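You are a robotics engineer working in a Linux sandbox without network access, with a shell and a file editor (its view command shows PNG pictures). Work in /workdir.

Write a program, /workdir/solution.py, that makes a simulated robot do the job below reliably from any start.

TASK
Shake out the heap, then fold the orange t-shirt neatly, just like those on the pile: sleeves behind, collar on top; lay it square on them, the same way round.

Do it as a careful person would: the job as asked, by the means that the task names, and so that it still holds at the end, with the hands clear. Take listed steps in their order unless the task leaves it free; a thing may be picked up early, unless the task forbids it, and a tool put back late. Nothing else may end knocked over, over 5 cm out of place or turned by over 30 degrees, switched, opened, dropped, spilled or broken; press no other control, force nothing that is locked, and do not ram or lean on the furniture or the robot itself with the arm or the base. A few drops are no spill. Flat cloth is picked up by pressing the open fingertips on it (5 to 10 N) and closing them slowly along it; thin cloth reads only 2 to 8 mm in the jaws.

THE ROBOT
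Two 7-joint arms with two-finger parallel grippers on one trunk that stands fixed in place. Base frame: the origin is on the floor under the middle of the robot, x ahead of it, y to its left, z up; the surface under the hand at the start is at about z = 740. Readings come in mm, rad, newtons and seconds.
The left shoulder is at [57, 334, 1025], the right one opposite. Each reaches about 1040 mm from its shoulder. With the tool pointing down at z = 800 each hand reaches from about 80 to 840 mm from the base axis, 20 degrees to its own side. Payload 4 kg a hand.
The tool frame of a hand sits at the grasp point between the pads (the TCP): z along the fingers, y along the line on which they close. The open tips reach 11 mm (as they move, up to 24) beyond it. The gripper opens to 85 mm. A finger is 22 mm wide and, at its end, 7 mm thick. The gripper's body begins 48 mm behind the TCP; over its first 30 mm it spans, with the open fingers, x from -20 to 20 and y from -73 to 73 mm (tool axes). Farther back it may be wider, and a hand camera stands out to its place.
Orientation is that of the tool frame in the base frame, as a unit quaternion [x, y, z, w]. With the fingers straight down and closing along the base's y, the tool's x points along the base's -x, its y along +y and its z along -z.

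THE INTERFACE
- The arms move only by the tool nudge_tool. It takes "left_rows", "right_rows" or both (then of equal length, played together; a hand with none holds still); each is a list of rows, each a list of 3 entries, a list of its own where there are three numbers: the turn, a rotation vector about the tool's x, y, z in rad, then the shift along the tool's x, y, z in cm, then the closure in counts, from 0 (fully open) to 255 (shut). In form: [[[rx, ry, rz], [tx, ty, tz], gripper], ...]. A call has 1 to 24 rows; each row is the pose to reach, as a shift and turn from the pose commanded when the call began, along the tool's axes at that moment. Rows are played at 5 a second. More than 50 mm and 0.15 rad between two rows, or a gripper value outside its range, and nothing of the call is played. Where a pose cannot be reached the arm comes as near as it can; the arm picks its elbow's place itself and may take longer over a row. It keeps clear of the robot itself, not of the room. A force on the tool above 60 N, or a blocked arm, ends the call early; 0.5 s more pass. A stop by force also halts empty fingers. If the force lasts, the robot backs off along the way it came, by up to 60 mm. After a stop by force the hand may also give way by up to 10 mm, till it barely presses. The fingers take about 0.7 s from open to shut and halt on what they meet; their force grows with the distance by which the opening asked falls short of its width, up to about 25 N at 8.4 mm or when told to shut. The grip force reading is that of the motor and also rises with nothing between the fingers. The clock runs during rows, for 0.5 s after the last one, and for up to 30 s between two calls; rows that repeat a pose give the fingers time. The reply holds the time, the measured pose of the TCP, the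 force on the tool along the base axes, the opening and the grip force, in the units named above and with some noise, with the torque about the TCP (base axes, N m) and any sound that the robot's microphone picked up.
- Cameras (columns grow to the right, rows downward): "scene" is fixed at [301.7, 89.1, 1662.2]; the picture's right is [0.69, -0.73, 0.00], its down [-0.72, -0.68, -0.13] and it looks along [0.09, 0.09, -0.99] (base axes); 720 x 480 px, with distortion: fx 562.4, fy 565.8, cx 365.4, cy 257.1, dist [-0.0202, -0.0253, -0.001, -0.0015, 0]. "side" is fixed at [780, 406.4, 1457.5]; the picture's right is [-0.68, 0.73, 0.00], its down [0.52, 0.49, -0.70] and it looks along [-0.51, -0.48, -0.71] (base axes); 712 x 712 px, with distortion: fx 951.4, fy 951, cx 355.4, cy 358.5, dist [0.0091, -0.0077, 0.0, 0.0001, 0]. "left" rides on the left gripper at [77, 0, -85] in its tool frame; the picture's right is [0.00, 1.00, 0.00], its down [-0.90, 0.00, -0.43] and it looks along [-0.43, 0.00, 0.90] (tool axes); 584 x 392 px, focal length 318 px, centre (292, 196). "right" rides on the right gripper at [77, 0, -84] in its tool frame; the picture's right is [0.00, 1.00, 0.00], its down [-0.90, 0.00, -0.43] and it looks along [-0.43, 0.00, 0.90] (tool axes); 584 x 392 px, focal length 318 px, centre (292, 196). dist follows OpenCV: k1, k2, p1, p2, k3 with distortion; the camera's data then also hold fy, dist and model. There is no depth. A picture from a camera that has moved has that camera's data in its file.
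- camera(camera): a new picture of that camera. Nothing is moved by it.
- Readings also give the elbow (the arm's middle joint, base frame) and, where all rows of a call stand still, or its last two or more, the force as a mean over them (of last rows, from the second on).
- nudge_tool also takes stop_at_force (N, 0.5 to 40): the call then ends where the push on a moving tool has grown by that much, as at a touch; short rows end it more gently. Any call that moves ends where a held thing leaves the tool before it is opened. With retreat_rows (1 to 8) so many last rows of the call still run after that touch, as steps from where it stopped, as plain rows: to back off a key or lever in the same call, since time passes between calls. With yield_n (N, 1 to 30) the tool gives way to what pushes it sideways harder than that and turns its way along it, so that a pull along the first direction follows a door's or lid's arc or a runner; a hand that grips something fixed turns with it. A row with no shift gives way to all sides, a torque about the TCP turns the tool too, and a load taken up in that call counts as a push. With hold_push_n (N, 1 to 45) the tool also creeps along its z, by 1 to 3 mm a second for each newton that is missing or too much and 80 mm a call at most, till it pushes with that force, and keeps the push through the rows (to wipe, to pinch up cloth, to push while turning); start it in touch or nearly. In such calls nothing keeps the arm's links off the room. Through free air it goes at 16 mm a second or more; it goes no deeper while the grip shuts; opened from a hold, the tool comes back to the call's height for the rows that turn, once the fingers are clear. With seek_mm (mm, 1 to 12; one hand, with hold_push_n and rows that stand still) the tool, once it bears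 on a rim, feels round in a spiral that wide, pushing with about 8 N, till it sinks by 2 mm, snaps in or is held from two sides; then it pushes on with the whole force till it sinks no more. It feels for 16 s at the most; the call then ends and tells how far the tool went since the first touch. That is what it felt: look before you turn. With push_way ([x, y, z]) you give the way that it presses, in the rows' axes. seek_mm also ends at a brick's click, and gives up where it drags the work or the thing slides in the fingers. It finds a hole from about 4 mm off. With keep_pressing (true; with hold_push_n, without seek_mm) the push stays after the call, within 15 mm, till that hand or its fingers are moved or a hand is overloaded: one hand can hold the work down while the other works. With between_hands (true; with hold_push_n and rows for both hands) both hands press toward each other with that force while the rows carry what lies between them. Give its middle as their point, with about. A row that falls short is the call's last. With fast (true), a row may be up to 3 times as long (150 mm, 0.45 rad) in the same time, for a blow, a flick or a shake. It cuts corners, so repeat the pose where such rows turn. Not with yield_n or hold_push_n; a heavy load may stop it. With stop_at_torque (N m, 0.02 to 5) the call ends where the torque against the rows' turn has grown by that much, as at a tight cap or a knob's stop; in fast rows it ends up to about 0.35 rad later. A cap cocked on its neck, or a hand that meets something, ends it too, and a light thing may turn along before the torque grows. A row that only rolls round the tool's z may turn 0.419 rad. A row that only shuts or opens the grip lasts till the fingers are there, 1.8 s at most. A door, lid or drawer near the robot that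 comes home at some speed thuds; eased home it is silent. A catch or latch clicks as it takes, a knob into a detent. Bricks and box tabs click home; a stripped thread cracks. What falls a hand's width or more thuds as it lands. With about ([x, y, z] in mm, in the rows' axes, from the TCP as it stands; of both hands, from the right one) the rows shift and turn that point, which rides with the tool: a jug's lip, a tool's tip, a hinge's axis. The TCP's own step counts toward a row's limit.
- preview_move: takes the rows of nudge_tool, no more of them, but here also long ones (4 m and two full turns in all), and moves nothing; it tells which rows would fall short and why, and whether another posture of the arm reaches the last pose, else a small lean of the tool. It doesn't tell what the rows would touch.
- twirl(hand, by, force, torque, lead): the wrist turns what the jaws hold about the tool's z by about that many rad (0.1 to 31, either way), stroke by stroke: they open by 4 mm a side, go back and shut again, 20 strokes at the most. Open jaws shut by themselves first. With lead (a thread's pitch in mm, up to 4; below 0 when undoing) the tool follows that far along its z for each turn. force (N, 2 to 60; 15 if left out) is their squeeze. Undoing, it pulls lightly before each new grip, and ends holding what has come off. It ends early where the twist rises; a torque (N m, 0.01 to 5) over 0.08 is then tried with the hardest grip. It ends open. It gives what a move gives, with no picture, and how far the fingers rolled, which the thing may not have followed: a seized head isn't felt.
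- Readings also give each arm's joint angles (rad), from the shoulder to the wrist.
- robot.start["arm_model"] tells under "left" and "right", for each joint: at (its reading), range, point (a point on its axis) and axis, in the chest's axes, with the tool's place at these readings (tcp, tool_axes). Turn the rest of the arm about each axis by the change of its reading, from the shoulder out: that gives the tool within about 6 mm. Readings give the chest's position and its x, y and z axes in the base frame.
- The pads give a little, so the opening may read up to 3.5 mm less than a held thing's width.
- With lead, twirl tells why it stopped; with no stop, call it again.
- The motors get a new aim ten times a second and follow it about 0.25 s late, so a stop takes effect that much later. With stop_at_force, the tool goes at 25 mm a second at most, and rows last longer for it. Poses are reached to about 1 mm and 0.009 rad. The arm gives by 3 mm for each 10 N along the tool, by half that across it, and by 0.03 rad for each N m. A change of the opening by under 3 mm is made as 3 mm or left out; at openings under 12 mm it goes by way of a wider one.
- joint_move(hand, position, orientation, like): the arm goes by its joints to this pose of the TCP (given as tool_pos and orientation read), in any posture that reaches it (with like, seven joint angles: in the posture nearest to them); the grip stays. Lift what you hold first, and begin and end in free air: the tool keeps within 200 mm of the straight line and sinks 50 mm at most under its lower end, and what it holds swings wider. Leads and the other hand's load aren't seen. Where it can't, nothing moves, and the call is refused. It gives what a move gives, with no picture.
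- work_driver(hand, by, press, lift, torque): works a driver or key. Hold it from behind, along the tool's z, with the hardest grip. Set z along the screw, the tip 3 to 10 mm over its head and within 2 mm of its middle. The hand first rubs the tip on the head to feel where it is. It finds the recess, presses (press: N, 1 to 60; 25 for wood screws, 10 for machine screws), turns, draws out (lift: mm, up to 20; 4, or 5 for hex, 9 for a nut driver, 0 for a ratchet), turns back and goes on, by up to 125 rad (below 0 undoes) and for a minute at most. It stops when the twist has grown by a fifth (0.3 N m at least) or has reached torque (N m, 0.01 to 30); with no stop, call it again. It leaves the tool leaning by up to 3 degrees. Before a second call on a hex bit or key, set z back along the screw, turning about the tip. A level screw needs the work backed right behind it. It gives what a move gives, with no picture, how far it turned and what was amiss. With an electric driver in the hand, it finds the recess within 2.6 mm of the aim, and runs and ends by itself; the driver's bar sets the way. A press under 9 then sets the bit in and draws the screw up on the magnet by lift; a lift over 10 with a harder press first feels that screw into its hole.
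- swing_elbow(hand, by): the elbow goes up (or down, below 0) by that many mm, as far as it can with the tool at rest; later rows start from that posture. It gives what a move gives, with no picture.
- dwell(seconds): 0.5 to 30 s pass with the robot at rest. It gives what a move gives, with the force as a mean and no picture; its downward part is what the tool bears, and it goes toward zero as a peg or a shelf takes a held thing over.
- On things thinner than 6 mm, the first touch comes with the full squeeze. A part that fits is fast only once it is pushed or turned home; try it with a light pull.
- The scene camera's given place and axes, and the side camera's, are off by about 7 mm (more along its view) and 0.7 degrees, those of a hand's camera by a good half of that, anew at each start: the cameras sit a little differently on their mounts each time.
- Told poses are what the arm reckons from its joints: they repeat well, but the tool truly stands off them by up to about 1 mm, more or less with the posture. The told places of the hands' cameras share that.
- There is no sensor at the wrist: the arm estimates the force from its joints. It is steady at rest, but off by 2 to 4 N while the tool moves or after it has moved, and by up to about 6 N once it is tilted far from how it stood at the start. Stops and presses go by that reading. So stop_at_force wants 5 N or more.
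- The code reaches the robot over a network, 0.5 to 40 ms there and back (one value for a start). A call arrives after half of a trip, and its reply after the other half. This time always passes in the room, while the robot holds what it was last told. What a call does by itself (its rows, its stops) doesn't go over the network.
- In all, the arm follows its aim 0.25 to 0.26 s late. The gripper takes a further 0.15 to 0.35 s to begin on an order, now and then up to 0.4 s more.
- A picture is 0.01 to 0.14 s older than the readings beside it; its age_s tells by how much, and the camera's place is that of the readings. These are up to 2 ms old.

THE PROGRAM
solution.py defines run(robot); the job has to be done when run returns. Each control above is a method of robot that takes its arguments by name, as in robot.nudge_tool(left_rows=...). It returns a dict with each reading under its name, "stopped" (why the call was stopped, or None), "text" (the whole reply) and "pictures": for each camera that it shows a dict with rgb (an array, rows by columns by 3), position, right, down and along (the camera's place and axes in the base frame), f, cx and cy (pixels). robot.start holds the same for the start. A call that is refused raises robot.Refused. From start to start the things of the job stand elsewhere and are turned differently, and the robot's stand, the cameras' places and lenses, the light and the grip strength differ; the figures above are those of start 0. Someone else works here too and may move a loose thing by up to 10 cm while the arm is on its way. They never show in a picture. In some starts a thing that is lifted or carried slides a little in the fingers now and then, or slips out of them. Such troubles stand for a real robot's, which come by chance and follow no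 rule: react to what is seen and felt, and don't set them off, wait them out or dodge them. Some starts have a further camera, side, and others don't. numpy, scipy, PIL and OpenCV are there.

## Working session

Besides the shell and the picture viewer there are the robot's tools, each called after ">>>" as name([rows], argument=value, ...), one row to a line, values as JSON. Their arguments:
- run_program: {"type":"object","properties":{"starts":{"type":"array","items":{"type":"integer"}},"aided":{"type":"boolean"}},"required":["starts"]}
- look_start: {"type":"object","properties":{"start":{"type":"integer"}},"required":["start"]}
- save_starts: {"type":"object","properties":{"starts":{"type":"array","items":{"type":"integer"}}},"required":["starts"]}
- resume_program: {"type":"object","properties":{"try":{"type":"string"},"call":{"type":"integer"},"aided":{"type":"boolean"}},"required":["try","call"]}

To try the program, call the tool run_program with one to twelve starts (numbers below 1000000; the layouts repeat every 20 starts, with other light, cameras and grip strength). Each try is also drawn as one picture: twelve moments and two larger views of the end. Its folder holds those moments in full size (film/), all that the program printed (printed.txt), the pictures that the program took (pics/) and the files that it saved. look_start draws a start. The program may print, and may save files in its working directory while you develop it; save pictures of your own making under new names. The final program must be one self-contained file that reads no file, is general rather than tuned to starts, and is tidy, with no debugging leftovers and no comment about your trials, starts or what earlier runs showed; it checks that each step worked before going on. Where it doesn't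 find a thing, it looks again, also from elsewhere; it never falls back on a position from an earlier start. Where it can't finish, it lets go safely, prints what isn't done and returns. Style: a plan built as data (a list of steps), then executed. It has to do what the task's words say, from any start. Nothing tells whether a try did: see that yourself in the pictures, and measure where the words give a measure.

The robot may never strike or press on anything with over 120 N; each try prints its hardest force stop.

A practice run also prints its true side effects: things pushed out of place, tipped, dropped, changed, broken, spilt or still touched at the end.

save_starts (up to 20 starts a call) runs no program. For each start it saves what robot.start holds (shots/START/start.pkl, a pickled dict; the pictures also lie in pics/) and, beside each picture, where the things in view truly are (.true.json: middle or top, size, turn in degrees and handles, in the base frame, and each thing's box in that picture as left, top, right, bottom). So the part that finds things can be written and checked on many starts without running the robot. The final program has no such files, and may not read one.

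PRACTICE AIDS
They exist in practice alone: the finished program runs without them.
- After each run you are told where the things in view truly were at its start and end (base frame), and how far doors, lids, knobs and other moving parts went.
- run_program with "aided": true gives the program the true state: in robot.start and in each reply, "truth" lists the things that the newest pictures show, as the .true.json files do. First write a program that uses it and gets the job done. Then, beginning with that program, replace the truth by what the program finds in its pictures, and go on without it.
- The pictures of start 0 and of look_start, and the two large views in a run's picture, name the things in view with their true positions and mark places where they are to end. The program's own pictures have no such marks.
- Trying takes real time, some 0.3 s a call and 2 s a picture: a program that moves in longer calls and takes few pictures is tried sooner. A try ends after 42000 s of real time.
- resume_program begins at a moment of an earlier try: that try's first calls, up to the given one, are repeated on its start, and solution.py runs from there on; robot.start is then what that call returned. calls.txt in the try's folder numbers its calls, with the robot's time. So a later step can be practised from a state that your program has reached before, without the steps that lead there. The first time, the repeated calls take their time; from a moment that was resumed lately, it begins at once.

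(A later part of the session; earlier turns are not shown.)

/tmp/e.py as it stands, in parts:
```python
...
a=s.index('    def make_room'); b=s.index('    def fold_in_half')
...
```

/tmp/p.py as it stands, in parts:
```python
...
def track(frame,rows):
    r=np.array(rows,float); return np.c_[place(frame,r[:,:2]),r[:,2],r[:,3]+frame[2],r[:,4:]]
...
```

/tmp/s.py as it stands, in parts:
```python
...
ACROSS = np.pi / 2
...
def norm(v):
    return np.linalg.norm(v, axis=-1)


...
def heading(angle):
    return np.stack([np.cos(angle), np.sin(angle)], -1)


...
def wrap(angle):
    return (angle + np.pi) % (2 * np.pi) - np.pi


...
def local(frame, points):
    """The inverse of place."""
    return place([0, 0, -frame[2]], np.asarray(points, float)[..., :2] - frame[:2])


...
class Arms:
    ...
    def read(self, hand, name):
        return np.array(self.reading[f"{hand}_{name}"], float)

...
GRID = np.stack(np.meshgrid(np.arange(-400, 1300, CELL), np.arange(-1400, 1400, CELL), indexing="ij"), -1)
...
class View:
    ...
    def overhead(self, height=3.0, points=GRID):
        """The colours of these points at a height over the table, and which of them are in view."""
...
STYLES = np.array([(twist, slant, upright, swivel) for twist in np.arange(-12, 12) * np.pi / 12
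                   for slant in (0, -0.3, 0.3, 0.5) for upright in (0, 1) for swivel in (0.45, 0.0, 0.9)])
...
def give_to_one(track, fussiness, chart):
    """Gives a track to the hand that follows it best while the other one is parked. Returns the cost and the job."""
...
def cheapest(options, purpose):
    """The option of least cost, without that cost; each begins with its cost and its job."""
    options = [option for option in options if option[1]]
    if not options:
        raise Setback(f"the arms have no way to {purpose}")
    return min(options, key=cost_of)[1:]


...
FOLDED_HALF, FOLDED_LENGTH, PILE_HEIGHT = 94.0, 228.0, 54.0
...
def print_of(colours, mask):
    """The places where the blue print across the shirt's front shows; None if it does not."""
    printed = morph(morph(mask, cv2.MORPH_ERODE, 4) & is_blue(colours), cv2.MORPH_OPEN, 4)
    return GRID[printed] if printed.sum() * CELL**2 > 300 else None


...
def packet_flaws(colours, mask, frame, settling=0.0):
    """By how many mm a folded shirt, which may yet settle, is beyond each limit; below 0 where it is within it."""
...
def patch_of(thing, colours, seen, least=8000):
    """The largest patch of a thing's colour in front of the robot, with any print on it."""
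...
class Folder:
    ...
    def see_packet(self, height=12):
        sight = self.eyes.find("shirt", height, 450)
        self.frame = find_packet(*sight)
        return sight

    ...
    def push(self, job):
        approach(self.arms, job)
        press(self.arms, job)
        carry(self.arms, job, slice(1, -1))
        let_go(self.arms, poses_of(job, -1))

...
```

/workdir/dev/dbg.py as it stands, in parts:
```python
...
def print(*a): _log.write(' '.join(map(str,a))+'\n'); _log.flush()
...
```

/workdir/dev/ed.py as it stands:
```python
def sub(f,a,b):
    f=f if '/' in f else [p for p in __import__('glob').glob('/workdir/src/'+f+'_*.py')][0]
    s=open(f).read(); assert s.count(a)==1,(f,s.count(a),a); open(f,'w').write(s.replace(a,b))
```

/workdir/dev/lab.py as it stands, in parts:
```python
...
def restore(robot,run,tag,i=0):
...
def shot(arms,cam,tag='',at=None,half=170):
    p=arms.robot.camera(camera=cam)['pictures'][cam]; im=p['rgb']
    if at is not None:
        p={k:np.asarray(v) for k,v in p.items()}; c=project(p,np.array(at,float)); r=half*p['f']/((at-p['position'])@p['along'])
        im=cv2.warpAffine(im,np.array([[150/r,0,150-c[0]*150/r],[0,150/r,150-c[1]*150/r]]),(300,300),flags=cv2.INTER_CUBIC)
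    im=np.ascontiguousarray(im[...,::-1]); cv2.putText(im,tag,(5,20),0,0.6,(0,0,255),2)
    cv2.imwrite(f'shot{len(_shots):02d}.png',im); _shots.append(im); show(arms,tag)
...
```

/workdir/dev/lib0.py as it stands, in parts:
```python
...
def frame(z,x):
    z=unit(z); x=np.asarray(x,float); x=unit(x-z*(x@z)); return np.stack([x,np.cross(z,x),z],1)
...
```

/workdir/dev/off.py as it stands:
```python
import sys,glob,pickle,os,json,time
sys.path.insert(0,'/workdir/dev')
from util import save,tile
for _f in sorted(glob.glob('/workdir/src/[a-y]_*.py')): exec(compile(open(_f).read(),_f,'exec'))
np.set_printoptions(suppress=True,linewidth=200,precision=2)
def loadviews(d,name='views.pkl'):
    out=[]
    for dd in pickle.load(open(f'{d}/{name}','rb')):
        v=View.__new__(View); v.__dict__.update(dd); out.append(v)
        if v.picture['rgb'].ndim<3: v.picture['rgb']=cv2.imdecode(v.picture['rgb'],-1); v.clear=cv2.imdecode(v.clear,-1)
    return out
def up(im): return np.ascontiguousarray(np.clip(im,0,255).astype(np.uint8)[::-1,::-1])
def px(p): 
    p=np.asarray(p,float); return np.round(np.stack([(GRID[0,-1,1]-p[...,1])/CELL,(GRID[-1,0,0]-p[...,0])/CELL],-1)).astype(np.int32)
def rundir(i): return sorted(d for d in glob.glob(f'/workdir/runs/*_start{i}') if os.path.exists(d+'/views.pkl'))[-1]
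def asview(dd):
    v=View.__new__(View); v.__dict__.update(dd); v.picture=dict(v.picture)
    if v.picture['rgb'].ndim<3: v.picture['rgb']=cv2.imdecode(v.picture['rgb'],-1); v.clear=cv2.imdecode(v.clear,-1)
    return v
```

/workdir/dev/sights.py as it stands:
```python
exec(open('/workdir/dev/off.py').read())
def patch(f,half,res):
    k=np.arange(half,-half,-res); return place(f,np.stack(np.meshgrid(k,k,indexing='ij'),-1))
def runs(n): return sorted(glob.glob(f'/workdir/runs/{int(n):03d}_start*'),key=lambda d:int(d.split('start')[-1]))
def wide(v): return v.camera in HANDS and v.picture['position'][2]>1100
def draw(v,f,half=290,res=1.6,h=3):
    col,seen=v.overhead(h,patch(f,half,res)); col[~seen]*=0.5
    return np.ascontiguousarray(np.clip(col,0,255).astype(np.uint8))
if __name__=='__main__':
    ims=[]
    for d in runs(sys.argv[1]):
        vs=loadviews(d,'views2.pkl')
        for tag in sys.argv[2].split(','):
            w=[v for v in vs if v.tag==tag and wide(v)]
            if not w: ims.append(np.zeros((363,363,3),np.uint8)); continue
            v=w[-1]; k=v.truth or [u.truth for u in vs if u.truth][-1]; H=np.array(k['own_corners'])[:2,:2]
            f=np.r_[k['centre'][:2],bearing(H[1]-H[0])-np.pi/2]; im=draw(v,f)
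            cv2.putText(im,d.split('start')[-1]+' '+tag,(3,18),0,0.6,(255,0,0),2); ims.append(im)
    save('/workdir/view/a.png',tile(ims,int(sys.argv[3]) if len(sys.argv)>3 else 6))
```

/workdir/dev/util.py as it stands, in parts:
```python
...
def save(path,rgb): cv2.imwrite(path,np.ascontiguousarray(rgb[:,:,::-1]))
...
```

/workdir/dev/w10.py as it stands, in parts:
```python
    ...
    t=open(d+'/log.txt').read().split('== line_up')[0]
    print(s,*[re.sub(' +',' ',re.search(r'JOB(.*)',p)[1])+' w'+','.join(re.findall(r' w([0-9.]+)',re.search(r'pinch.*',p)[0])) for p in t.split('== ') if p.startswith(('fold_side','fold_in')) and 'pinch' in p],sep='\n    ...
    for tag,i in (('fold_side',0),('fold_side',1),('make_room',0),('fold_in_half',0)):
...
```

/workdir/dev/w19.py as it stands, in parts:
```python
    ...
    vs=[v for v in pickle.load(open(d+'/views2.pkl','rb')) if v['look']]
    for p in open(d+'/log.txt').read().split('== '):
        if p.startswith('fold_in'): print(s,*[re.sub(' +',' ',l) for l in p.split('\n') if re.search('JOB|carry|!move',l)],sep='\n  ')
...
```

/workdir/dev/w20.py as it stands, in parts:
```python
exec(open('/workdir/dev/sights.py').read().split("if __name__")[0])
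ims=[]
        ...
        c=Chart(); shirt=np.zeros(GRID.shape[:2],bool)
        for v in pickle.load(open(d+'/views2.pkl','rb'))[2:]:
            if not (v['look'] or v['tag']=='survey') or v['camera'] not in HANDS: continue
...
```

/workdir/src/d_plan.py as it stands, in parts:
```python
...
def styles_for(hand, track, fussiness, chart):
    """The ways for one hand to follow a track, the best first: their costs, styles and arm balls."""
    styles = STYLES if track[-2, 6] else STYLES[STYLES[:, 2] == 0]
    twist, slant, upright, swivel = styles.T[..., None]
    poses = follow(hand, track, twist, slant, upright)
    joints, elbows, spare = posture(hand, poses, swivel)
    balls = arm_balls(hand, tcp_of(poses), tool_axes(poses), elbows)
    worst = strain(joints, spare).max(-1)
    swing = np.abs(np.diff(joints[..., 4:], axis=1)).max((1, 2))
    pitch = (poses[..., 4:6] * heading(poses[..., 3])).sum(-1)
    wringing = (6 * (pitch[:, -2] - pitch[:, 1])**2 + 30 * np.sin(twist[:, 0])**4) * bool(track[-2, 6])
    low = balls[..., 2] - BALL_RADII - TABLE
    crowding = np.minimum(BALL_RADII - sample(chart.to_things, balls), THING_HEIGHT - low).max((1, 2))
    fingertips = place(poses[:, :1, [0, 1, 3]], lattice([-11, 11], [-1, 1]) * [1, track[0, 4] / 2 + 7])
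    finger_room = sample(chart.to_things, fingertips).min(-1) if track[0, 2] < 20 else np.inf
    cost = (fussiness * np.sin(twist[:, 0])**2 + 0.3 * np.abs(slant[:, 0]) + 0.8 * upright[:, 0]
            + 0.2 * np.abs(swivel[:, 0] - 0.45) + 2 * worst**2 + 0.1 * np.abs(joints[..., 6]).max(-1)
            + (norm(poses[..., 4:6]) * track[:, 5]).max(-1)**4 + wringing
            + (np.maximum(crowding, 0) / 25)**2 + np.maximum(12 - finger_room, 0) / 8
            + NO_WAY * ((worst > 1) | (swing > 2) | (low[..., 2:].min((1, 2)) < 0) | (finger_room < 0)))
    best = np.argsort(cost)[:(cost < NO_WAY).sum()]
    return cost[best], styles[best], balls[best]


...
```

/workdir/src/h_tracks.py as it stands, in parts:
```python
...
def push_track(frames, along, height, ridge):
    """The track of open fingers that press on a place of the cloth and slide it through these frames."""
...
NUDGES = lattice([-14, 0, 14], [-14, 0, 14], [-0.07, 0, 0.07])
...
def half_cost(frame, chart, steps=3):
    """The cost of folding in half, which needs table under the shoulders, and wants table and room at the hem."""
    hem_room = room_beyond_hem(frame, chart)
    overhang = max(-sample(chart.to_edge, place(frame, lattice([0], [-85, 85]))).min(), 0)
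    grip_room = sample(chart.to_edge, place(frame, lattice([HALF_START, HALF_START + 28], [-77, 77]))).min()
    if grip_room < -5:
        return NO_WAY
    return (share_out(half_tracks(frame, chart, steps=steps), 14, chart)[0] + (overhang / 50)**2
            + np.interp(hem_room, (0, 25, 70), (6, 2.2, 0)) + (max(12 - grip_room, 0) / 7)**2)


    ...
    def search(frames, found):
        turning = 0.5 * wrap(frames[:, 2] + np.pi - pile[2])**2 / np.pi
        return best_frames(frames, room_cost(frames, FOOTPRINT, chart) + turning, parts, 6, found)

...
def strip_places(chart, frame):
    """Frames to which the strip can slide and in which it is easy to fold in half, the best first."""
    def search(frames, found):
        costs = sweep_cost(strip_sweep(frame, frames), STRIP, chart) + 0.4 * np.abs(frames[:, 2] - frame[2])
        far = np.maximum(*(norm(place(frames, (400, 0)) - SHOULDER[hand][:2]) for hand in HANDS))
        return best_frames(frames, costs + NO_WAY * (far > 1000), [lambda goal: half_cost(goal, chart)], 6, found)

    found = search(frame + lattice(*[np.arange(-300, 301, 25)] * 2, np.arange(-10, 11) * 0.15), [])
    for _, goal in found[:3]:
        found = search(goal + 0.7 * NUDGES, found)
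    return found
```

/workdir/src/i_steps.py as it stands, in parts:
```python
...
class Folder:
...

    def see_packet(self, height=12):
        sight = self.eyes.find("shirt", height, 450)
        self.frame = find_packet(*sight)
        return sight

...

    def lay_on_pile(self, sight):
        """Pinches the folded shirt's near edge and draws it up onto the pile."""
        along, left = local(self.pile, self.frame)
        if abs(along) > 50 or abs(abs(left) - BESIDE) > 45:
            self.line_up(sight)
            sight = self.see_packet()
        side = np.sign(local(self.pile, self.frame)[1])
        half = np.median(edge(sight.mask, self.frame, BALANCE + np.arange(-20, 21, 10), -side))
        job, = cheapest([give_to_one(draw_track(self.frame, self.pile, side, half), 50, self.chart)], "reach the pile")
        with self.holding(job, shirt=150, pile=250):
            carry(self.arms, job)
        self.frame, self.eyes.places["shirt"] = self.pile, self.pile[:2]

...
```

View /workdir/view/a.png

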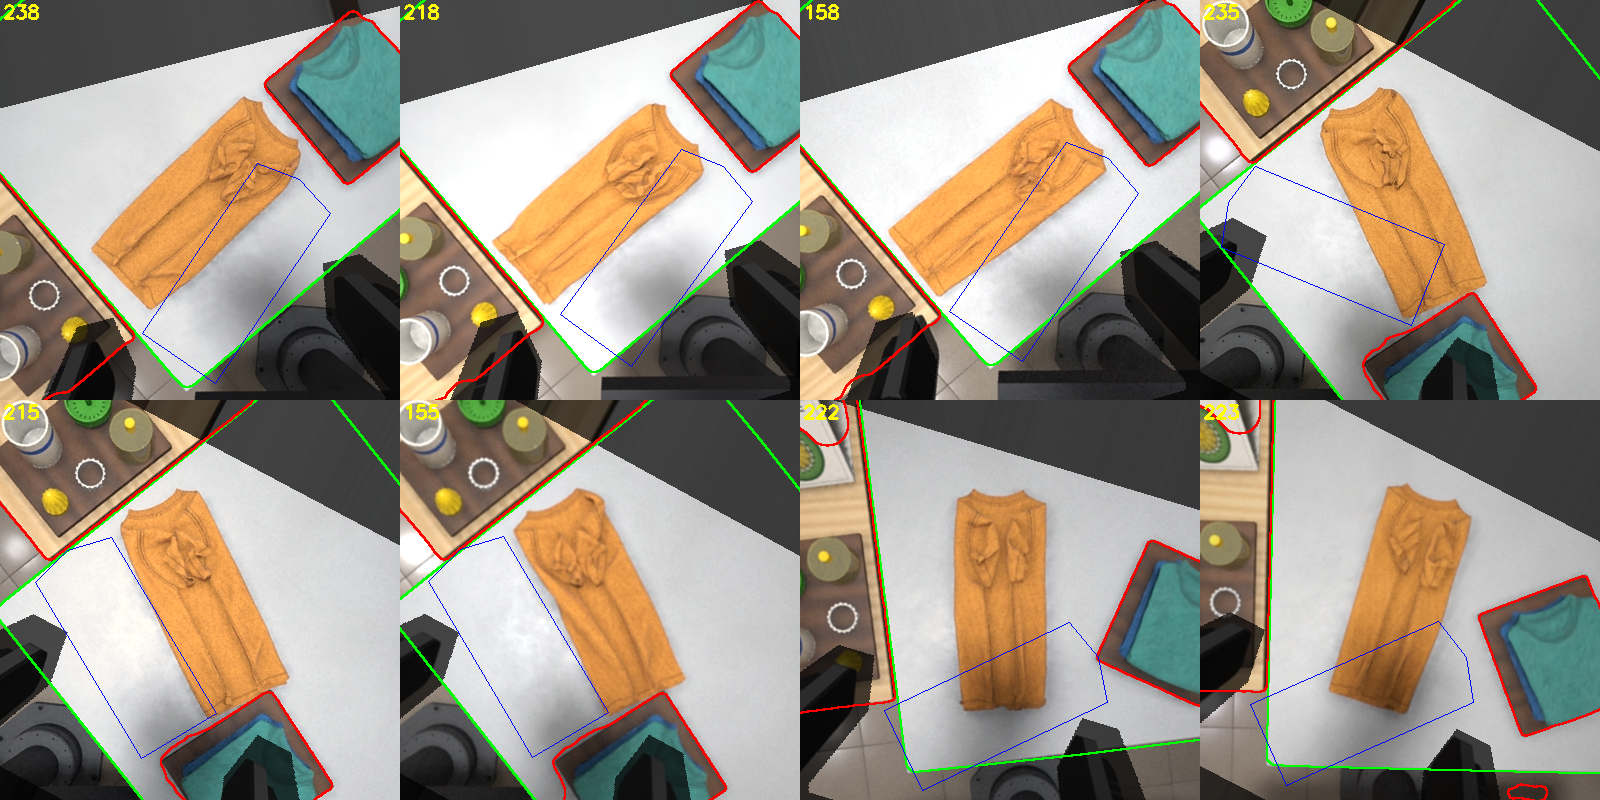

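```bash
cd /workdir && cp -r src src_055 && sed -i 's|(overhang / 50)\*\*2|(overhang / 16)**2|; s|np.interp(hem_room, (0, 25, 70), (6, 2.2, 0))|np.interp(hem_room, (0, 25, 60), (4.5, 1.6, 0))|' src/h_tracks.py && (O=b python dev/w20.py 55/221,55/226,55/236,55/234,54/205,54/217,54/200,54/219 | sed -E 's/ +/ /g' > /tmp/b.txt & python dev/w20.py 55/238,54/218,50/158,55/235,54/215,50/155,55/222,55/223 | sed -E 's/ +/ /g'; wait; cat /tmp/b.txt); python -c "
import cv2,numpy as np
cv2.imwrite('view/a.png',cv2.resize(np.vstack([cv2.imread('view/a.png'),cv2.imread('view/b.png')]),None,fx=0.75,fy=0.75,interpolation=cv2.INTER_AREA))"
```

```text
238 stay 4.4 13s
 3.2 [-90.2 -75. -0.05] half 2.8 arms 2.7 hem 58 over 53.0 [ 0. -0.3 1. ] 0.31>0.30 [ 0. -0.3 0. ] 0.11>0.52
218 stay 5.0 11s
 3.6 [ -75. -100. 0.] half 3.2 arms 2.7 hem 51 over 43.0 [ 0. -0.3 0. ] 0.31>0.46 [ 0. -0.3 0. ] 0.11>0.50
158 stay 5.7 11s
 3.6 [-59.8 -84.8 0.05] half 3.2 arms 2.7 hem 49 over 46.0 [ 0. -0.3 0. ] 0.31>0.46 [ 0. -0.3 0. ] 0.15>0.58
235 stay 102.2 6s
 9.5 [25. 34.8 0.75] half 6.7 arms 5.1 hem 25 over 153.0 [ 2.88 -0.3 0. ] 0.17>1.12 [-3.14 -0.3 0. ] 0.31>0.46
215 stay 103.1 5s
 9.0 [-75. 134.8 0.1] half 6.3 arms 3.3 hem 13 over 52.0 [-3.14 -0.3 0. ] 0.44>0.57 [-3.14 0. 0. ] 0.07>0.35
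155 stay 103.5 5s
 9.2 [-75. 150. 0.1] half 6.2 arms 3.3 hem 18 over 52.0 [-3.14 -0.3 0. ] 0.44>0.56 [-3.14 0. 0. ] 0.07>0.35
222 stay 39.4 69s
 8.9 [-75. 200. -1.15] half 5.2 arms 2.3 hem 71 over -28.0 [0. 0. 0.] 0.15>0.35 [-3.14 -0.3 1. ] 0.31>0.30
223 stay 20.5 87s
 5.0 [-115.2 109.8 0.15] half 4.4 arms 4.4 hem 90 over 4.0 [-2.88 0.5 1. ] 0.49>0.50 [0. 0.5 0. ] 0.50>0.61
221 stay 37.7 76s
 3.4 [ 84.8 -134.8 1.5] half 2.1 arms 2.1 hem 61 over 28.0 [-3.14 -0.3 1. ] 0.31>0.34 [-3.14 0.3 0. ] 0.31>0.46
226 stay 8.8 6s
 5.3 [-65.2 90.2 -0.15] half 4.3 arms 2.7 hem 27 over 11.0 [-3.14 -0.3 0. ] 0.43>0.68 [-3.14 0. 0. ] 0.07>0.35
236 stay 37.2 80s
 4.4 [ 75. 175. -1.5] half 3.0 arms 2.2 hem 43 over 30.0 [-3.14 -0.3 0. ] 0.31>0.46 [0. 0. 1.] 0.07>0.30
234 stay 100.0 8s
 2.7 [ 0. -115.2 0.55] half 2.1 arms 2.1 hem 90 over -2.0 [-3.14 -0.3 0. ] 0.71>0.86 [-3.14 0. 0. ] 0.07>0.35
205 stay 7.6 7s
 2.8 [-34.8 84.8 -0.1] half 2.3 arms 2.2 hem 59 over 6.0 [-3.14 -0.3 0. ] 0.34>0.83 [-3.14 -0.3 0. ] 0.31>0.46
217 stay 7.6 6s
 5.1 [-34.8 59.8 0. ] half 4.2 arms 2.2 hem 22 over 45.0 [-3.14 -0.3 0. ] 0.49>0.78 [-3.14 0. 0. ] 0.07>0.35
200 stay 6.0 92s
 4.6 [-75. 140.2 -0.5] half 3.9 arms 3.9 hem 70 over 20.0 [-2.88 0.5 1. ] 0.49>0.50 [0. 0.3 0. ] 0.31>0.46
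219 stay 37.5 86s
 3.3 [ 50. 175. -1.5] half 2.0 arms 2.0 hem 61 over 42.0 [-3.14 -0.3 0. ] 0.31>0.46 [0. 0. 1.] 0.07>0.34
```

View /workdir/view/a.png

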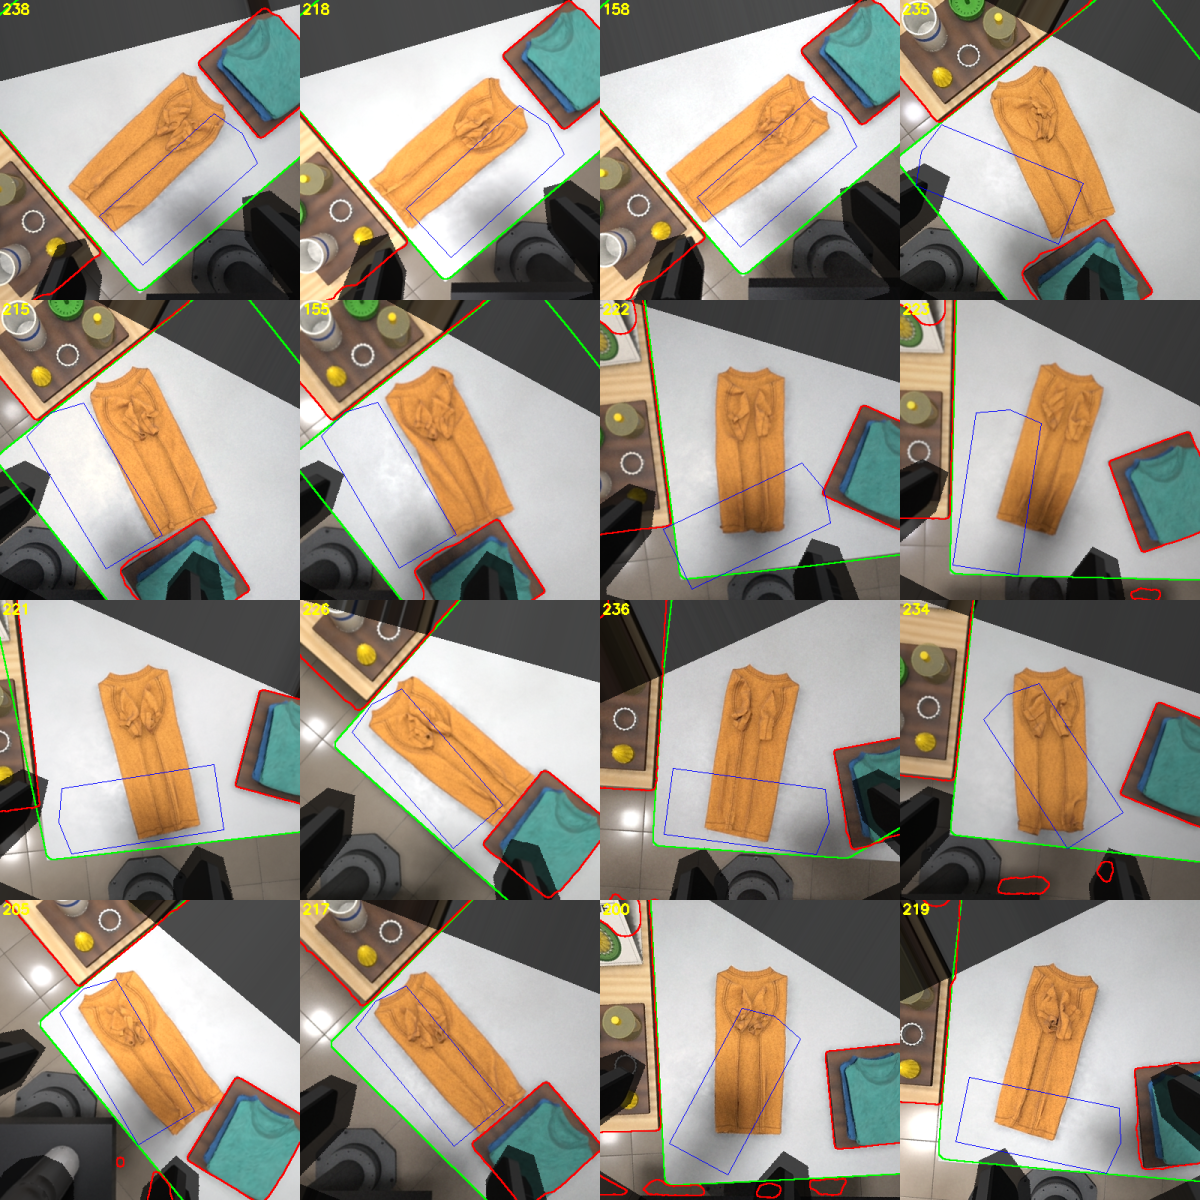

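```bash
cd /workdir && python - <<'E'
exec(open('dev/ed.py').read())
sub('d','''    pitch = (poses[..., 4:6] * heading(poses[..., 3])).sum(-1)
    wringing = (6 * (pitch[:, -2] - pitch[:, 1])**2 + 30 * np.sin(twist[:, 0])**4) * bool(track[-2, 6])
''','''    lean, pitch = norm(poses[..., 4:6]), (poses[..., 4:6] * heading(poses[..., 3])).sum(-1)
    wringing = 6 * (pitch[:, -2] - pitch[:, 1])**2 + 30 * np.sin(twist[:, 0])**4 + 1.5 * lean[:, -2]**6
''')
sub('d','''+ (norm(poses[..., 4:6]) * track[:, 5]).max(-1)**4 + wringing''','''+ (lean * track[:, 5]).max(-1)**4 + wringing * turns_over''')
sub('d','''    styles = STYLES if track[-2, 6] else''','''    turns_over = track[-2, 6] != 0
    styles = STYLES if turns_over else''')
sub('h','''    for _, goal in found[:3]:
        found = search(goal + 0.7 * NUDGES, found)''','''    for _, goal in found[:5]:
        found = search(goal + 0.7 * NUDGES, found)''')
E
cat > dev/w21.py <<'E'
exec(open('/workdir/dev/sights.py').read().split("if __name__")[0])
import re
R=[]
for n in (44,45,50,54,55):
  for d in runs(n):
    vs=[v for v in pickle.load(open(d+'/views2.pkl','rb')) if v['look']=='see_packet']
    ps=[p for p in open(d+'/log.txt').read().split('== ') if p.startswith('lay_on_pile') and 'carry' in p]
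    k=0
    for a,b in zip(vs,vs[1:]):
        if not (a['tag']=='lay_on_pile' and b['tag']=='pat'): continue
        p=ps[k]; k+=1
        v=asview(a); col,seen=v.overhead(12); m=patch_of('shirt',col,seen); f=v.frame; pile=v.pile
        q=local(f,GRID[m]); L=np.ptp(q[:,0]); pr=local(f,print_of(col,m)).mean(0); side=np.sign(local(pile,f)[1])
        h,st,l0,l1=re.findall(r'JOB ([lr]) \[.*?\] \[(.*?)\] lean ([0-9.]+)>([0-9.]+)',p)[-1]; st=np.array(st.split(),float)
        w=min(map(float,re.findall(r' w([0-9.]+)',re.search(r'pinch.*',p)[0])))
        o=local(pile,b['frame']); rot=np.degrees(wrap(b['frame'][2]-pile[2]))
        s=int(d.split('start')[-1])
        R.append([s%20,s,side,L,pr[0]+L/2,np.degrees(wrap(f[2]-pile[2])),local(pile,f)[0],h=='l',v.camera=='left',st[1]*np.cos(st[0]),float(l0),float(l1),w,rot,*o])
R=np.array(sorted(R),float); np.save('/tmp/R.npy',R)
print('lay start side L foldprint ang0 along0 lefthand leftcam slant l0 l1 w | rot along left')
for r in R: print(*[f'{x:.0f}' for x in r[:9]],*[f'{x:.1f}' for x in r[9:13]],'|',*[f'{x:.0f}' for x in r[13:]])
E
(python dev/w20.py 55/235,54/215,50/155,55/234,54/205,50/147 | sed -E 's/ +/ /g' > /tmp/b.txt & python dev/w21.py; wait; cat /tmp/b.txt)
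```

```text
lay start side L foldprint ang0 along0 lefthand leftcam slant l0 l1 w | rot along left
0 100 1 227 47 -1 4 0 0 -0.3 0.6 0.3 8.2 | 2 0 1
0 200 1 224 44 3 11 0 0 0.0 0.5 0.0 11.2 | 1 1 -5
1 121 1 232 55 -3 5 0 0 0.0 0.6 0.0 7.7 | 6 -3 2
1 201 1 232 58 -0 -1 0 0 0.0 0.5 0.0 8.0 | 10 -5 7
1 221 1 234 54 -2 3 0 0 0.0 0.6 0.0 8.1 | 9 -10 -2
2 102 1 220 45 -0 -2 0 1 0.3 0.6 0.3 10.4 | 4 4 -2
2 122 1 224 47 1 -3 0 1 0.3 0.6 0.3 10.8 | 2 1 -1
2 202 1 231 53 1 -6 1 1 0.5 0.7 0.6 7.2 | 2 1 1
2 222 1 222 41 2 -1 1 1 0.5 0.7 0.6 9.5 | 2 2 3
3 103 1 226 48 4 10 0 0 0.0 0.5 0.0 8.4 | 1 -3 2
3 203 1 218 44 2 4 0 0 0.0 0.5 0.0 8.0 | 0 -1 0
3 223 1 234 52 2 11 0 0 0.0 0.5 0.0 8.4 | 5 -9 -2
4 124 1 232 51 -0 6 0 1 0.0 0.5 0.0 6.8 | 3 -0 -6
4 224 1 230 57 0 -3 1 1 0.0 0.5 0.3 9.6 | -5 5 -7
5 105 1 225 52 -2 3 0 0 -0.3 0.6 0.3 8.4 | 6 5 8
5 125 1 232 51 -2 -0 0 0 -0.3 0.6 0.3 8.5 | -3 2 -2
5 205 1 242 57 -1 -3 0 0 -0.3 0.6 0.3 8.0 | 1 0 8
6 126 1 247 68 -4 10 0 0 0.0 0.5 0.0 8.4 | 6 -1 3
6 146 1 234 54 -1 -1 0 0 0.0 0.5 0.0 8.9 | 3 -4 -2
6 226 1 234 61 -4 -2 0 0 0.0 0.5 0.0 8.8 | 3 -0 -4
7 107 1 234 53 -0 -1 0 0 0.0 0.5 0.0 9.4 | -0 3 1
7 147 1 227 38 -3 1 0 0 -0.3 0.6 0.3 9.9 | 1 2 -2
7 207 1 222 42 -1 -2 0 0 0.0 0.5 0.0 8.0 | 5 -4 -0
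8 108 1 237 61 -5 0 0 0 0.0 0.5 0.0 9.1 | 2 -3 -4
8 208 1 228 50 -1 1 0 0 -0.3 0.6 0.3 9.9 | 2 0 -3
9 129 1 236 49 -4 2 0 0 0.0 0.5 0.4 10.4 | -4 7 -13
9 149 1 230 55 -4 3 0 0 0.0 0.5 0.3 10.8 | -2 1 -6
9 229 1 233 54 -5 4 0 0 0.0 0.5 0.3 9.2 | 1 -2 -9
10 110 1 224 50 -1 3 0 0 0.0 0.5 0.0 10.8 | 2 -1 -1
10 150 1 237 48 1 -0 0 0 0.0 0.5 0.0 11.3 | 1 0 -6
10 230 1 230 48 -0 2 0 0 0.0 0.5 0.0 6.8 | 3 3 -0
11 151 1 223 40 0 -1 0 0 -0.3 0.6 0.3 7.9 | 1 1 -1
12 112 1 223 46 2 2 0 1 0.0 0.5 0.0 8.3 | 3 -0 -5
12 232 1 229 44 3 3 0 1 0.0 0.5 0.0 9.9 | 6 -3 -7
13 153 1 237 56 -2 4 0 0 0.0 0.5 0.0 8.5 | 3 2 -2
14 134 1 226 47 -2 -1 0 0 0.0 0.5 0.1 8.3 | 0 -2 -4
14 154 1 228 45 -2 3 0 0 0.0 0.5 0.1 8.1 | -0 -1 -2
14 234 1 227 42 -3 -0 0 0 0.0 0.5 0.1 9.6 | -1 1 -1
15 135 1 227 42 -4 -10 0 0 -0.3 0.6 0.3 7.5 | 2 -4 4
15 155 1 231 49 -3 -11 0 0 -0.3 0.6 0.3 7.1 | 2 2 7
15 215 1 229 57 -3 2 0 0 -0.3 0.6 0.3 8.7 | -0 7 3
15 235 1 249 63 0 1 0 0 -0.3 0.6 0.3 6.7 | -4 6 7
16 116 1 230 38 3 3 0 0 0.0 0.5 0.0 8.4 | 3 -2 0
16 136 1 231 50 2 5 0 0 0.0 0.5 0.0 8.4 | 3 1 -1
16 236 1 239 53 1 -1 0 0 0.0 0.5 0.0 11.2 | 5 -4 -9
17 137 1 225 54 -2 -3 0 0 0.0 0.5 0.0 8.4 | 2 -1 0
17 157 1 232 45 -3 4 0 0 0.0 0.5 0.0 12.0 | 4 -4 -3
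17 157 1 233 51 -5 -2 0 0 0.0 0.5 0.0 12.5 | 1 -0 -4
17 217 1 229 50 -2 -3 0 0 0.0 0.5 0.0 7.2 | 3 0 -5
18 118 1 219 42 -1 8 1 1 0.0 0.5 0.3 10.7 | 0 4 -5
18 158 1 238 55 1 7 1 1 0.0 0.5 0.3 9.7 | 1 -1 -10
18 218 1 220 51 4 2 1 1 0.0 0.5 0.3 7.6 | 1 6 -4
18 218 1 221 47 0 1 1 1 0.0 0.5 0.3 7.6 | 2 3 -2
18 238 1 237 41 -1 1 1 1 0.0 0.5 0.3 8.4 | -1 4 -8
19 139 1 235 54 1 6 0 0 0.0 0.5 0.0 8.8 | 5 -6 -6
19 219 1 231 44 -0 4 0 0 0.0 0.5 0.0 10.0 | 3 -2 -4
235 stay 102.2 9s
 9.2 [-90.2 140.2 0.1] half 6.0 arms 3.0 hem 13 over 38.0 [-3.14 -0.3 0. ] 0.40>0.52 [-3.14 -0.3 1. ] 0.31>0.30
215 stay 103.1 8s
 9.1 [-75. 134.8 0.1] half 6.3 arms 3.3 hem 13 over 52.0 [-3.14 -0.3 0. ] 0.44>0.57 [-3.14 0. 0. ] 0.07>0.35
155 stay 103.5 9s
 9.3 [-75. 150. 0.1] half 6.3 arms 3.4 hem 18 over 52.0 [-3.14 -0.3 0. ] 0.44>0.56 [-3.14 0. 0. ] 0.07>0.35
234 stay 100.0 9s
 3.3 [ 0. -115.2 0.55] half 2.7 arms 2.7 hem 90 over -2.0 [-3.14 -0.3 0. ] 0.71>0.86 [-3.14 0. 0. ] 0.07>0.35
205 stay 10.8 10s
 3.3 [-34.8 84.8 -0.1] half 2.8 arms 2.7 hem 59 over 6.0 [-3.14 -0.3 0. ] 0.34>0.83 [-3.14 -0.3 0. ] 0.31>0.46
147 stay 8.8 22s
 6.7 [-125. 115.2 -0.35] half 2.4 arms 2.4 hem 89 over 114.0 [-3.14 -0.3 0. ] 0.48>0.46 [-3.14 0. 0. ] 0.07>0.35
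```

```bash
cd /workdir && cat > dev/w22.py <<'E'
exec(open('/workdir/dev/sights.py').read().split("if __name__")[0])
T={0:(460,-328),1:(718,-331),2:(692,-221.5),3:(549,-294),4:(492,-275),6:(365,-734),7:(361,-743),8:(566,-448),9:(575,-848),10:(498,-463),12:(421,-41),15:(210,-686),16:(607,-394),17:(303,-740),19:(557,-363)}
R=np.load('/tmp/R.npy'); X=[]
for r in R:
    if r[0] not in T: continue
    d=[d for d in sorted(glob.glob(f'/workdir/runs/*_start{int(r[1])}')) if int(d.split('/')[-1][:3]) in (44,45,50,54,55)][-1]
    pile=pickle.load(open(d+'/state.pkl','rb'))[2]; e=-local(pile,T[r[0]])
    X.append([*e,*r[13:],r[3],r[4],r[5],r[6],r[11],r[12]]); print(int(r[1]),e.round(),r[13:].round(),end='; ')
X=np.array(X); print(); print(X.mean(0),X.std(0),sep='\n'); print(np.corrcoef(X.T)[2:5])
E
python dev/w22.py | sed -E 's/ +/ /g; s/\. / /g'
```

```text
100 [-0 -0.] [2 0 1.]; 200 [-1 -0.] [ 1 1 -5.]; 121 [-3 -0.] [ 6 -3 2.]; 201 [-4 1.] [10 -5 7.]; 221 [-2 0.] [ 9 -10 -2.]; 102 [-1 -1.] [ 4 4 -2.]; 122 [-1 0.] [ 2 1 -1.]; 202 [-1 -1.] [2 1 1.]; 222 [-0 1.] [2 2 3.]; 103 [-3 -1.] [ 1 -3 2.]; 203 [-1 -1.] [ 0 -1 0.]; 223 [-2 -0.] [ 5 -9 -2.]; 124 [-1 -1.] [ 3 -0 -6.]; 224 [-1 0.] [-5 5 -7.]; 126 [ -0 -21.] [ 6 -1 3.]; 146 [-5 -1.] [ 3 -4 -2.]; 226 [-1 -0.] [ 3 -0 -4.]; 107 [-1 -2.] [-0 3 1.]; 147 [-5 -3.] [ 1 2 -2.]; 207 [-1 -1.] [ 5 -4 -0.]; 108 [-3 -1.] [ 2 -3 -4.]; 208 [-2 0.] [ 2 0 -3.]; 129 [-0 -1.] [ -4 7 -13.]; 149 [-2 -1.] [-2 1 -6.]; 229 [-1 -1.] [ 1 -2 -9.]; 110 [ 0 -0.] [ 2 -1 -1.]; 150 [-3 -1.] [ 1 0 -6.]; 230 [-2 -1.] [ 3 3 -0.]; 112 [-3 -1.] [ 3 -0 -5.]; 232 [-1 0.] [ 6 -3 -7.]; 135 [ -4 -26.] [ 2 -4 4.]; 155 [-5 -9.] [2 2 7.]; 215 [-1 0.] [-0 7 3.]; 235 [-2 -0.] [-4 6 7.]; 116 [-2 -1.] [ 3 -2 0.]; 136 [-2 -0.] [ 3 1 -1.]; 236 [-3 -1.] [ 5 -4 -9.]; 137 [ -2 -37.]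 [ 2 -1 0.]; 157 [-4 -1.] [ 4 -4 -3.]; 157 [-4 -1.] [ 1 -0 -4.]; 217 [-4 -1.] [ 3 0 -5.]; 139 [-2 -1.] [ 5 -6 -6.]; 219 [-1 -1.] [ 3 -2 -4.]; 
[ -1.98 -2.73 2.4 -0.62 -1.81 230.51 50.55 -0.83 1.32 0.12 9.05]
[1.29 7.22 2.95 3.62 4.36 6.15 6.5 2.42 4.64 0.18 1.45]
[[-0.16 -0.06 1 -0.75 0.22 0.01 0.02 0.09 0.13 -0.43 -0.17]
 [ 0.25 0.07 -0.75 1 0 -0.05 0.02 -0.11 -0.24 0.54 0.05]
 [-0.16 -0.26 0.22 0 1 -0.02 0.1 0.09 -0.18 0.1 -0.51]]
```

```bash
cd /workdir && cat dev/mkl.sh dev/sh.py; cat dev/z1.py | head -40; ls dev/lab*.py && cat dev/lab*.py | head -40; tail -12 runs/055_start221/calls.txt | cut -c1-160; sed -n '/== lay_on_pile/,$p' runs/055_start221/log.txt | cut -c1-170
```

```text
#!/bin/sh
cd /workdir; cat src/[a-y]_*.py dev/dbg.py dev/lab.py dev/z2.py dev/$1.py > solution.py; python -c "import ast;ast.parse(open('solution.py').read())"
import sys,glob,cv2; sys.path.insert(0,'/workdir/dev')
from util import tile
ds=sorted(glob.glob('/workdir/runs/[0-9]*'))[-int(sys.argv[2]) if len(sys.argv)>2 else -1:]; print(ds)
cv2.imwrite('/workdir/view/a.png',tile([cv2.imread(f) for d in ds for f in sorted(glob.glob(d+'/shot*.png'))],int(sys.argv[1])))
_travel=Arms.travel
def _tr(self,hand,pose,swivel=0.4,slack=60):
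    print('TRAVEL',hand,pose[:4].round(1),'from',self.read(hand,'joint angles'),'want',posture(hand,pose,swivel)[0])
    try: _travel(self,hand,pose,swivel,slack)
    finally: print('     got',self.read(hand,'joint angles'),self.reading['time_s'])
Arms.travel=_tr
def _run(robot):
    F=Folder(robot); _F[:]=[F]
    global pinch
    def pinch(*a): raise Setback('stop')
    try: steps(F,0,1)
    except Setback as e: print(e)
dev/lab.py

import os,glob,re
def restore(robot,run,tag,i=0):
    F=Folder.__new__(Folder); F.arms=A=Arms(robot)
    for h in HANDS:
        w=float(A.read(h,'width')); A.opening[h]=0.0 if w<14 else min(w,OPEN)
    E=F.eyes=Eyes.__new__(Eyes); E.arms=A; F.chart=E.chart=Chart(); E.chart.update=lambda *a:None
    F.chart.room,F.chart.to_things,F.pile,F.chart.to_edge=pickle.load(open(f'/workdir/runs/{run}/state.pkl','rb'))
    vs=pickle.load(open(f'/workdir/runs/{run}/views2.pkl','rb')); E.mounts={}
    for v in vs:
        if v['camera'] in HANDS: v['off']=tool_axes(v['tip']).T@(v['picture']['position']-tcp_of(v['tip']))
    for h in HANDS:
        w=[v for v in vs if v['camera']==h]; d=tool_axes(w[-1]['tip'])@(w[-1]['off']-w[0]['off']); E.mounts[h]=np.array([d@w[-1]['picture']['right'],d@w[-1]['picture']['down']])
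    dd=[v for v in vs if v['tag']==tag and v['look'] and v['look']!='see_pile'][i]
    v=View.__new__(View); v.__dict__.update(dd); v.picture['rgb']=cv2.imdecode(v.picture['rgb'],-1); v.clear=cv2.imdecode(v.clear,-1)
    col,seen=v.overhead(5); sight=Sight(col,patch_of('shirt',col,seen)); F.frame,F.pile=v.frame,v.pile
    E.places={'pile':F.pile[:2],'shirt':GRID[sight.mask].mean(0)}; E.shirt=sight.mask; E.sights={}; E.check_unmoved=lambda *a:None
    F.places={}; F.open_sides=[]; F.creases=[]; F.doubled=False; F.leeway=-2; F.last_held=np.zeros((1,2)); _F[:]=[F]
    return F,sight
_shots=[]
def shot(arms,cam,tag='',at=None,half=170):
    p=arms.robot.camera(camera=cam)['pictures'][cam]; im=p['rgb']
    if at is not None:
        p={k:np.asarray(v) for k,v in p.items()}; c=project(p,np.array(at,float)); r=half*p['f']/((at-p['position'])@p['along'])
        im=cv2.warpAffine(im,np.array([[150/r,0,150-c[0]*150/r],[0,150/r,150-c[1]*150/r]]),(300,300),flags=cv2.INTER_CUBIC)
    im=np.ascontiguousarray(im[...,::-1]); cv2.putText(im,tag,(5,20),0,0.6,(0,0,255),2)
    cv2.imwrite(f'shot{len(_shots):02d}.png',im); _shots.append(im); show(arms,tag)
def watch_pose(eye,target):
    d=np.array(target,float)-eye; way=bearing(d); lean=np.arctan2(norm(d[:2]),-d[2])+CAMERA_TILT
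    pose=np.r_[eye,way,lean*heading(way),OPEN]; pose[:3]+=tool_axes(pose)@(UP*tip_length(OPEN)-CAMERA_ON_TOOL); return pose
def steps(F,*idx):
    for i in idx: PLAN[i].act(F,PLAN[i].look(F))
def start_no(robot):
    c=np.array(robot.start['chest position']); 
    return None
_judge=lambda *a,**k: None
def hshot(A,t):
    for h in HANDS: shot(A,h,h[0]+' '+t,A.pose(h)[:3],95)
130 344.3 s nudge_tool
131 348.6 s nudge_tool
132 350.2 s nudge_tool
133 350.2 s camera
134 352.3 s nudge_tool
135 354.4 s joint_move
136 355.4 s nudge_tool
137 360.8 s nudge_tool
138 365.6 s nudge_tool
139 367.0 s nudge_tool
140 367.0 s camera
141 369.7 s nudge_tool
== lay_on_pile
NOTE [-27,-16,-30,-11,-36,-29]
on pile [  3. 290.] -1.7
cost 0.6 reach the pile
JOB r [ 757. -121.] [0.   0.   0.   0.45] lean 0.55>0.00
[ 21] approach t 336.2 l p[ 379  429 1080] F[0.8, 0.0, -0.3] w85.2 r p[ 758 -122  858] F[-0.2, -0.1, -2.1] w58.5
[ 23] press t 337.9 l p[ 379  429 1080] F[0.6, -0.1, -0.5] w85.2 r p[ 757 -121  749] F[-3.0, -0.6, 1.6] w58.5
[114] pinch t 340.8 l p[ 379  429 1080] F[0.7, -0.6, -0.8] w85.2 r p[766 -94 747] F[-1.1, 1.1, 5.4] w8.1
[189] carry t 344.3 l p[ 379  429 1080] F[0.1, -1.2, -1.4] w85.2 r p[ 699 -394  808] F[-0.4, 0.8, -0.9] w7.5
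[ 98] let_go t 348.6 l p[ 379  430 1080] F[-0.3, -1.5, -0.6] w85.2 r p[ 698 -401  939] F[-0.8, 0.7, -0.8] w58.5
== pat
NOTE [-30]
cost 1.2 pat the shirt
JOB r [ 722. -283.] [0.   0.3  0.   0.45] lean 0.30>0.30
[ 14] approach t 355.4 l p[ 379  430 1080] F[0.5, 1.4, -3.4] w85.2 r p[ 721 -283  967] F[0.2, 1.0, -1.8] w52.5
[248] carry t 365.6 l p[ 379  429 1080] F[0.4, -0.2, -1.1] w85.2 r p[ 780 -296  856] F[-1.0, 0.6, -2.4] w52.5
== stand_back
NOTE [-30]
NOTE [-17,-15,-27,-10,-31,-25,-5]
on pile [-9. -3.] 8.5
The orange t-shirt lies folded on the pile.
```

```bash
cd /workdir && cat > dev/z1.py <<'E'
def _run(robot):
    F,sight=restore(robot,'055_start221','pat'); A=F.arms
    def look(tag):
        s=F.see_packet(PILE_HEIGHT+10); print('RES',tag,local(F.pile,F.frame).round(),round(np.degrees(wrap(F.frame[2]-F.pile[2])),1),np.round(list(packet_flaws(*s,F.frame).values())))
        shot(A,'right',tag,np.r_[F.pile[:2],805],160)
    look('0')
    for h in (6,4):
        way=np.linspace(F.frame,np.r_[F.pile[:2],F.frame[2]+wrap(F.pile[2]-F.frame[2])],5)
        F.push(*cheapest([give_to_one(push_track(way,0,PILE_HEIGHT+h,ACROSS),4,F.chart)],'square'))
        look(f'h{h}')
E
sh dev/mkl.sh z1
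```

```text
(no output)
```

>>> resume_program(try="055_start221", call=133, aided=true)

```text
start 221: the program ran to its end; ended at 377 s after 19 calls; force stops 0; side effects: none; picture: runs/056_start221/film.png
truly, at the start (base frame, mm): small orange t-shirt middle [632.0, 192.0, 772.0], its own corners (two of the hem, then the upper outer ends) [[711.0, 202.0, 741.0], [639.0, 189.0, 741.0], [575.0, 287.0, 741.0], [692.0, 119.0, 741.0]], the middle of its top edge [546.0, 209.0, 745.0], 20% lying open; squeezer cone middle [658.0, 415.0, 773.0], turned -84.0 degrees; folded teal t-shirt middle [718.0, -331.0, 783.0], turned -104.0 degrees; squeezer beaker middle [691.0, 523.0, 787.0], turned -84.0 degrees; pip ring middle [744.0, 424.0, 759.0], turned -84.0 degrees; folded blue t-shirt middle [727.0, -327.0, 762.0], turned -106.0 degrees; linen board middle [724.0, -327.0, 746.0], turned -105.0 degrees; squeezer board middle [756.0, 482.0, 746.0], turned -84.0 degrees; squeezer cover middle [847.0, 432.0, 785.0], turned -84.0 degrees
truly, at the end (base frame, mm): small orange t-shirt middle [700.0, -333.0, 807.0], its own corners (two of the hem, then the upper outer ends) [[770.0, -318.0, 803.0], [760.0, -371.0, 802.0], [711.0, -372.0, 806.0], [747.0, -299.0, 802.0]], the middle of its top edge [821.0, -348.0, 795.0], 29% lying open; folded teal t-shirt middle [718.0, -331.0, 783.0], turned -104.0 degrees; folded blue t-shirt middle [727.0, -327.0, 762.0], turned -106.0 degrees; linen board middle [724.0, -327.0, 746.0], turned -105.0 degrees; squeezer cone middle [658.0, 415.0, 773.0], turned -84.0 degrees
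```

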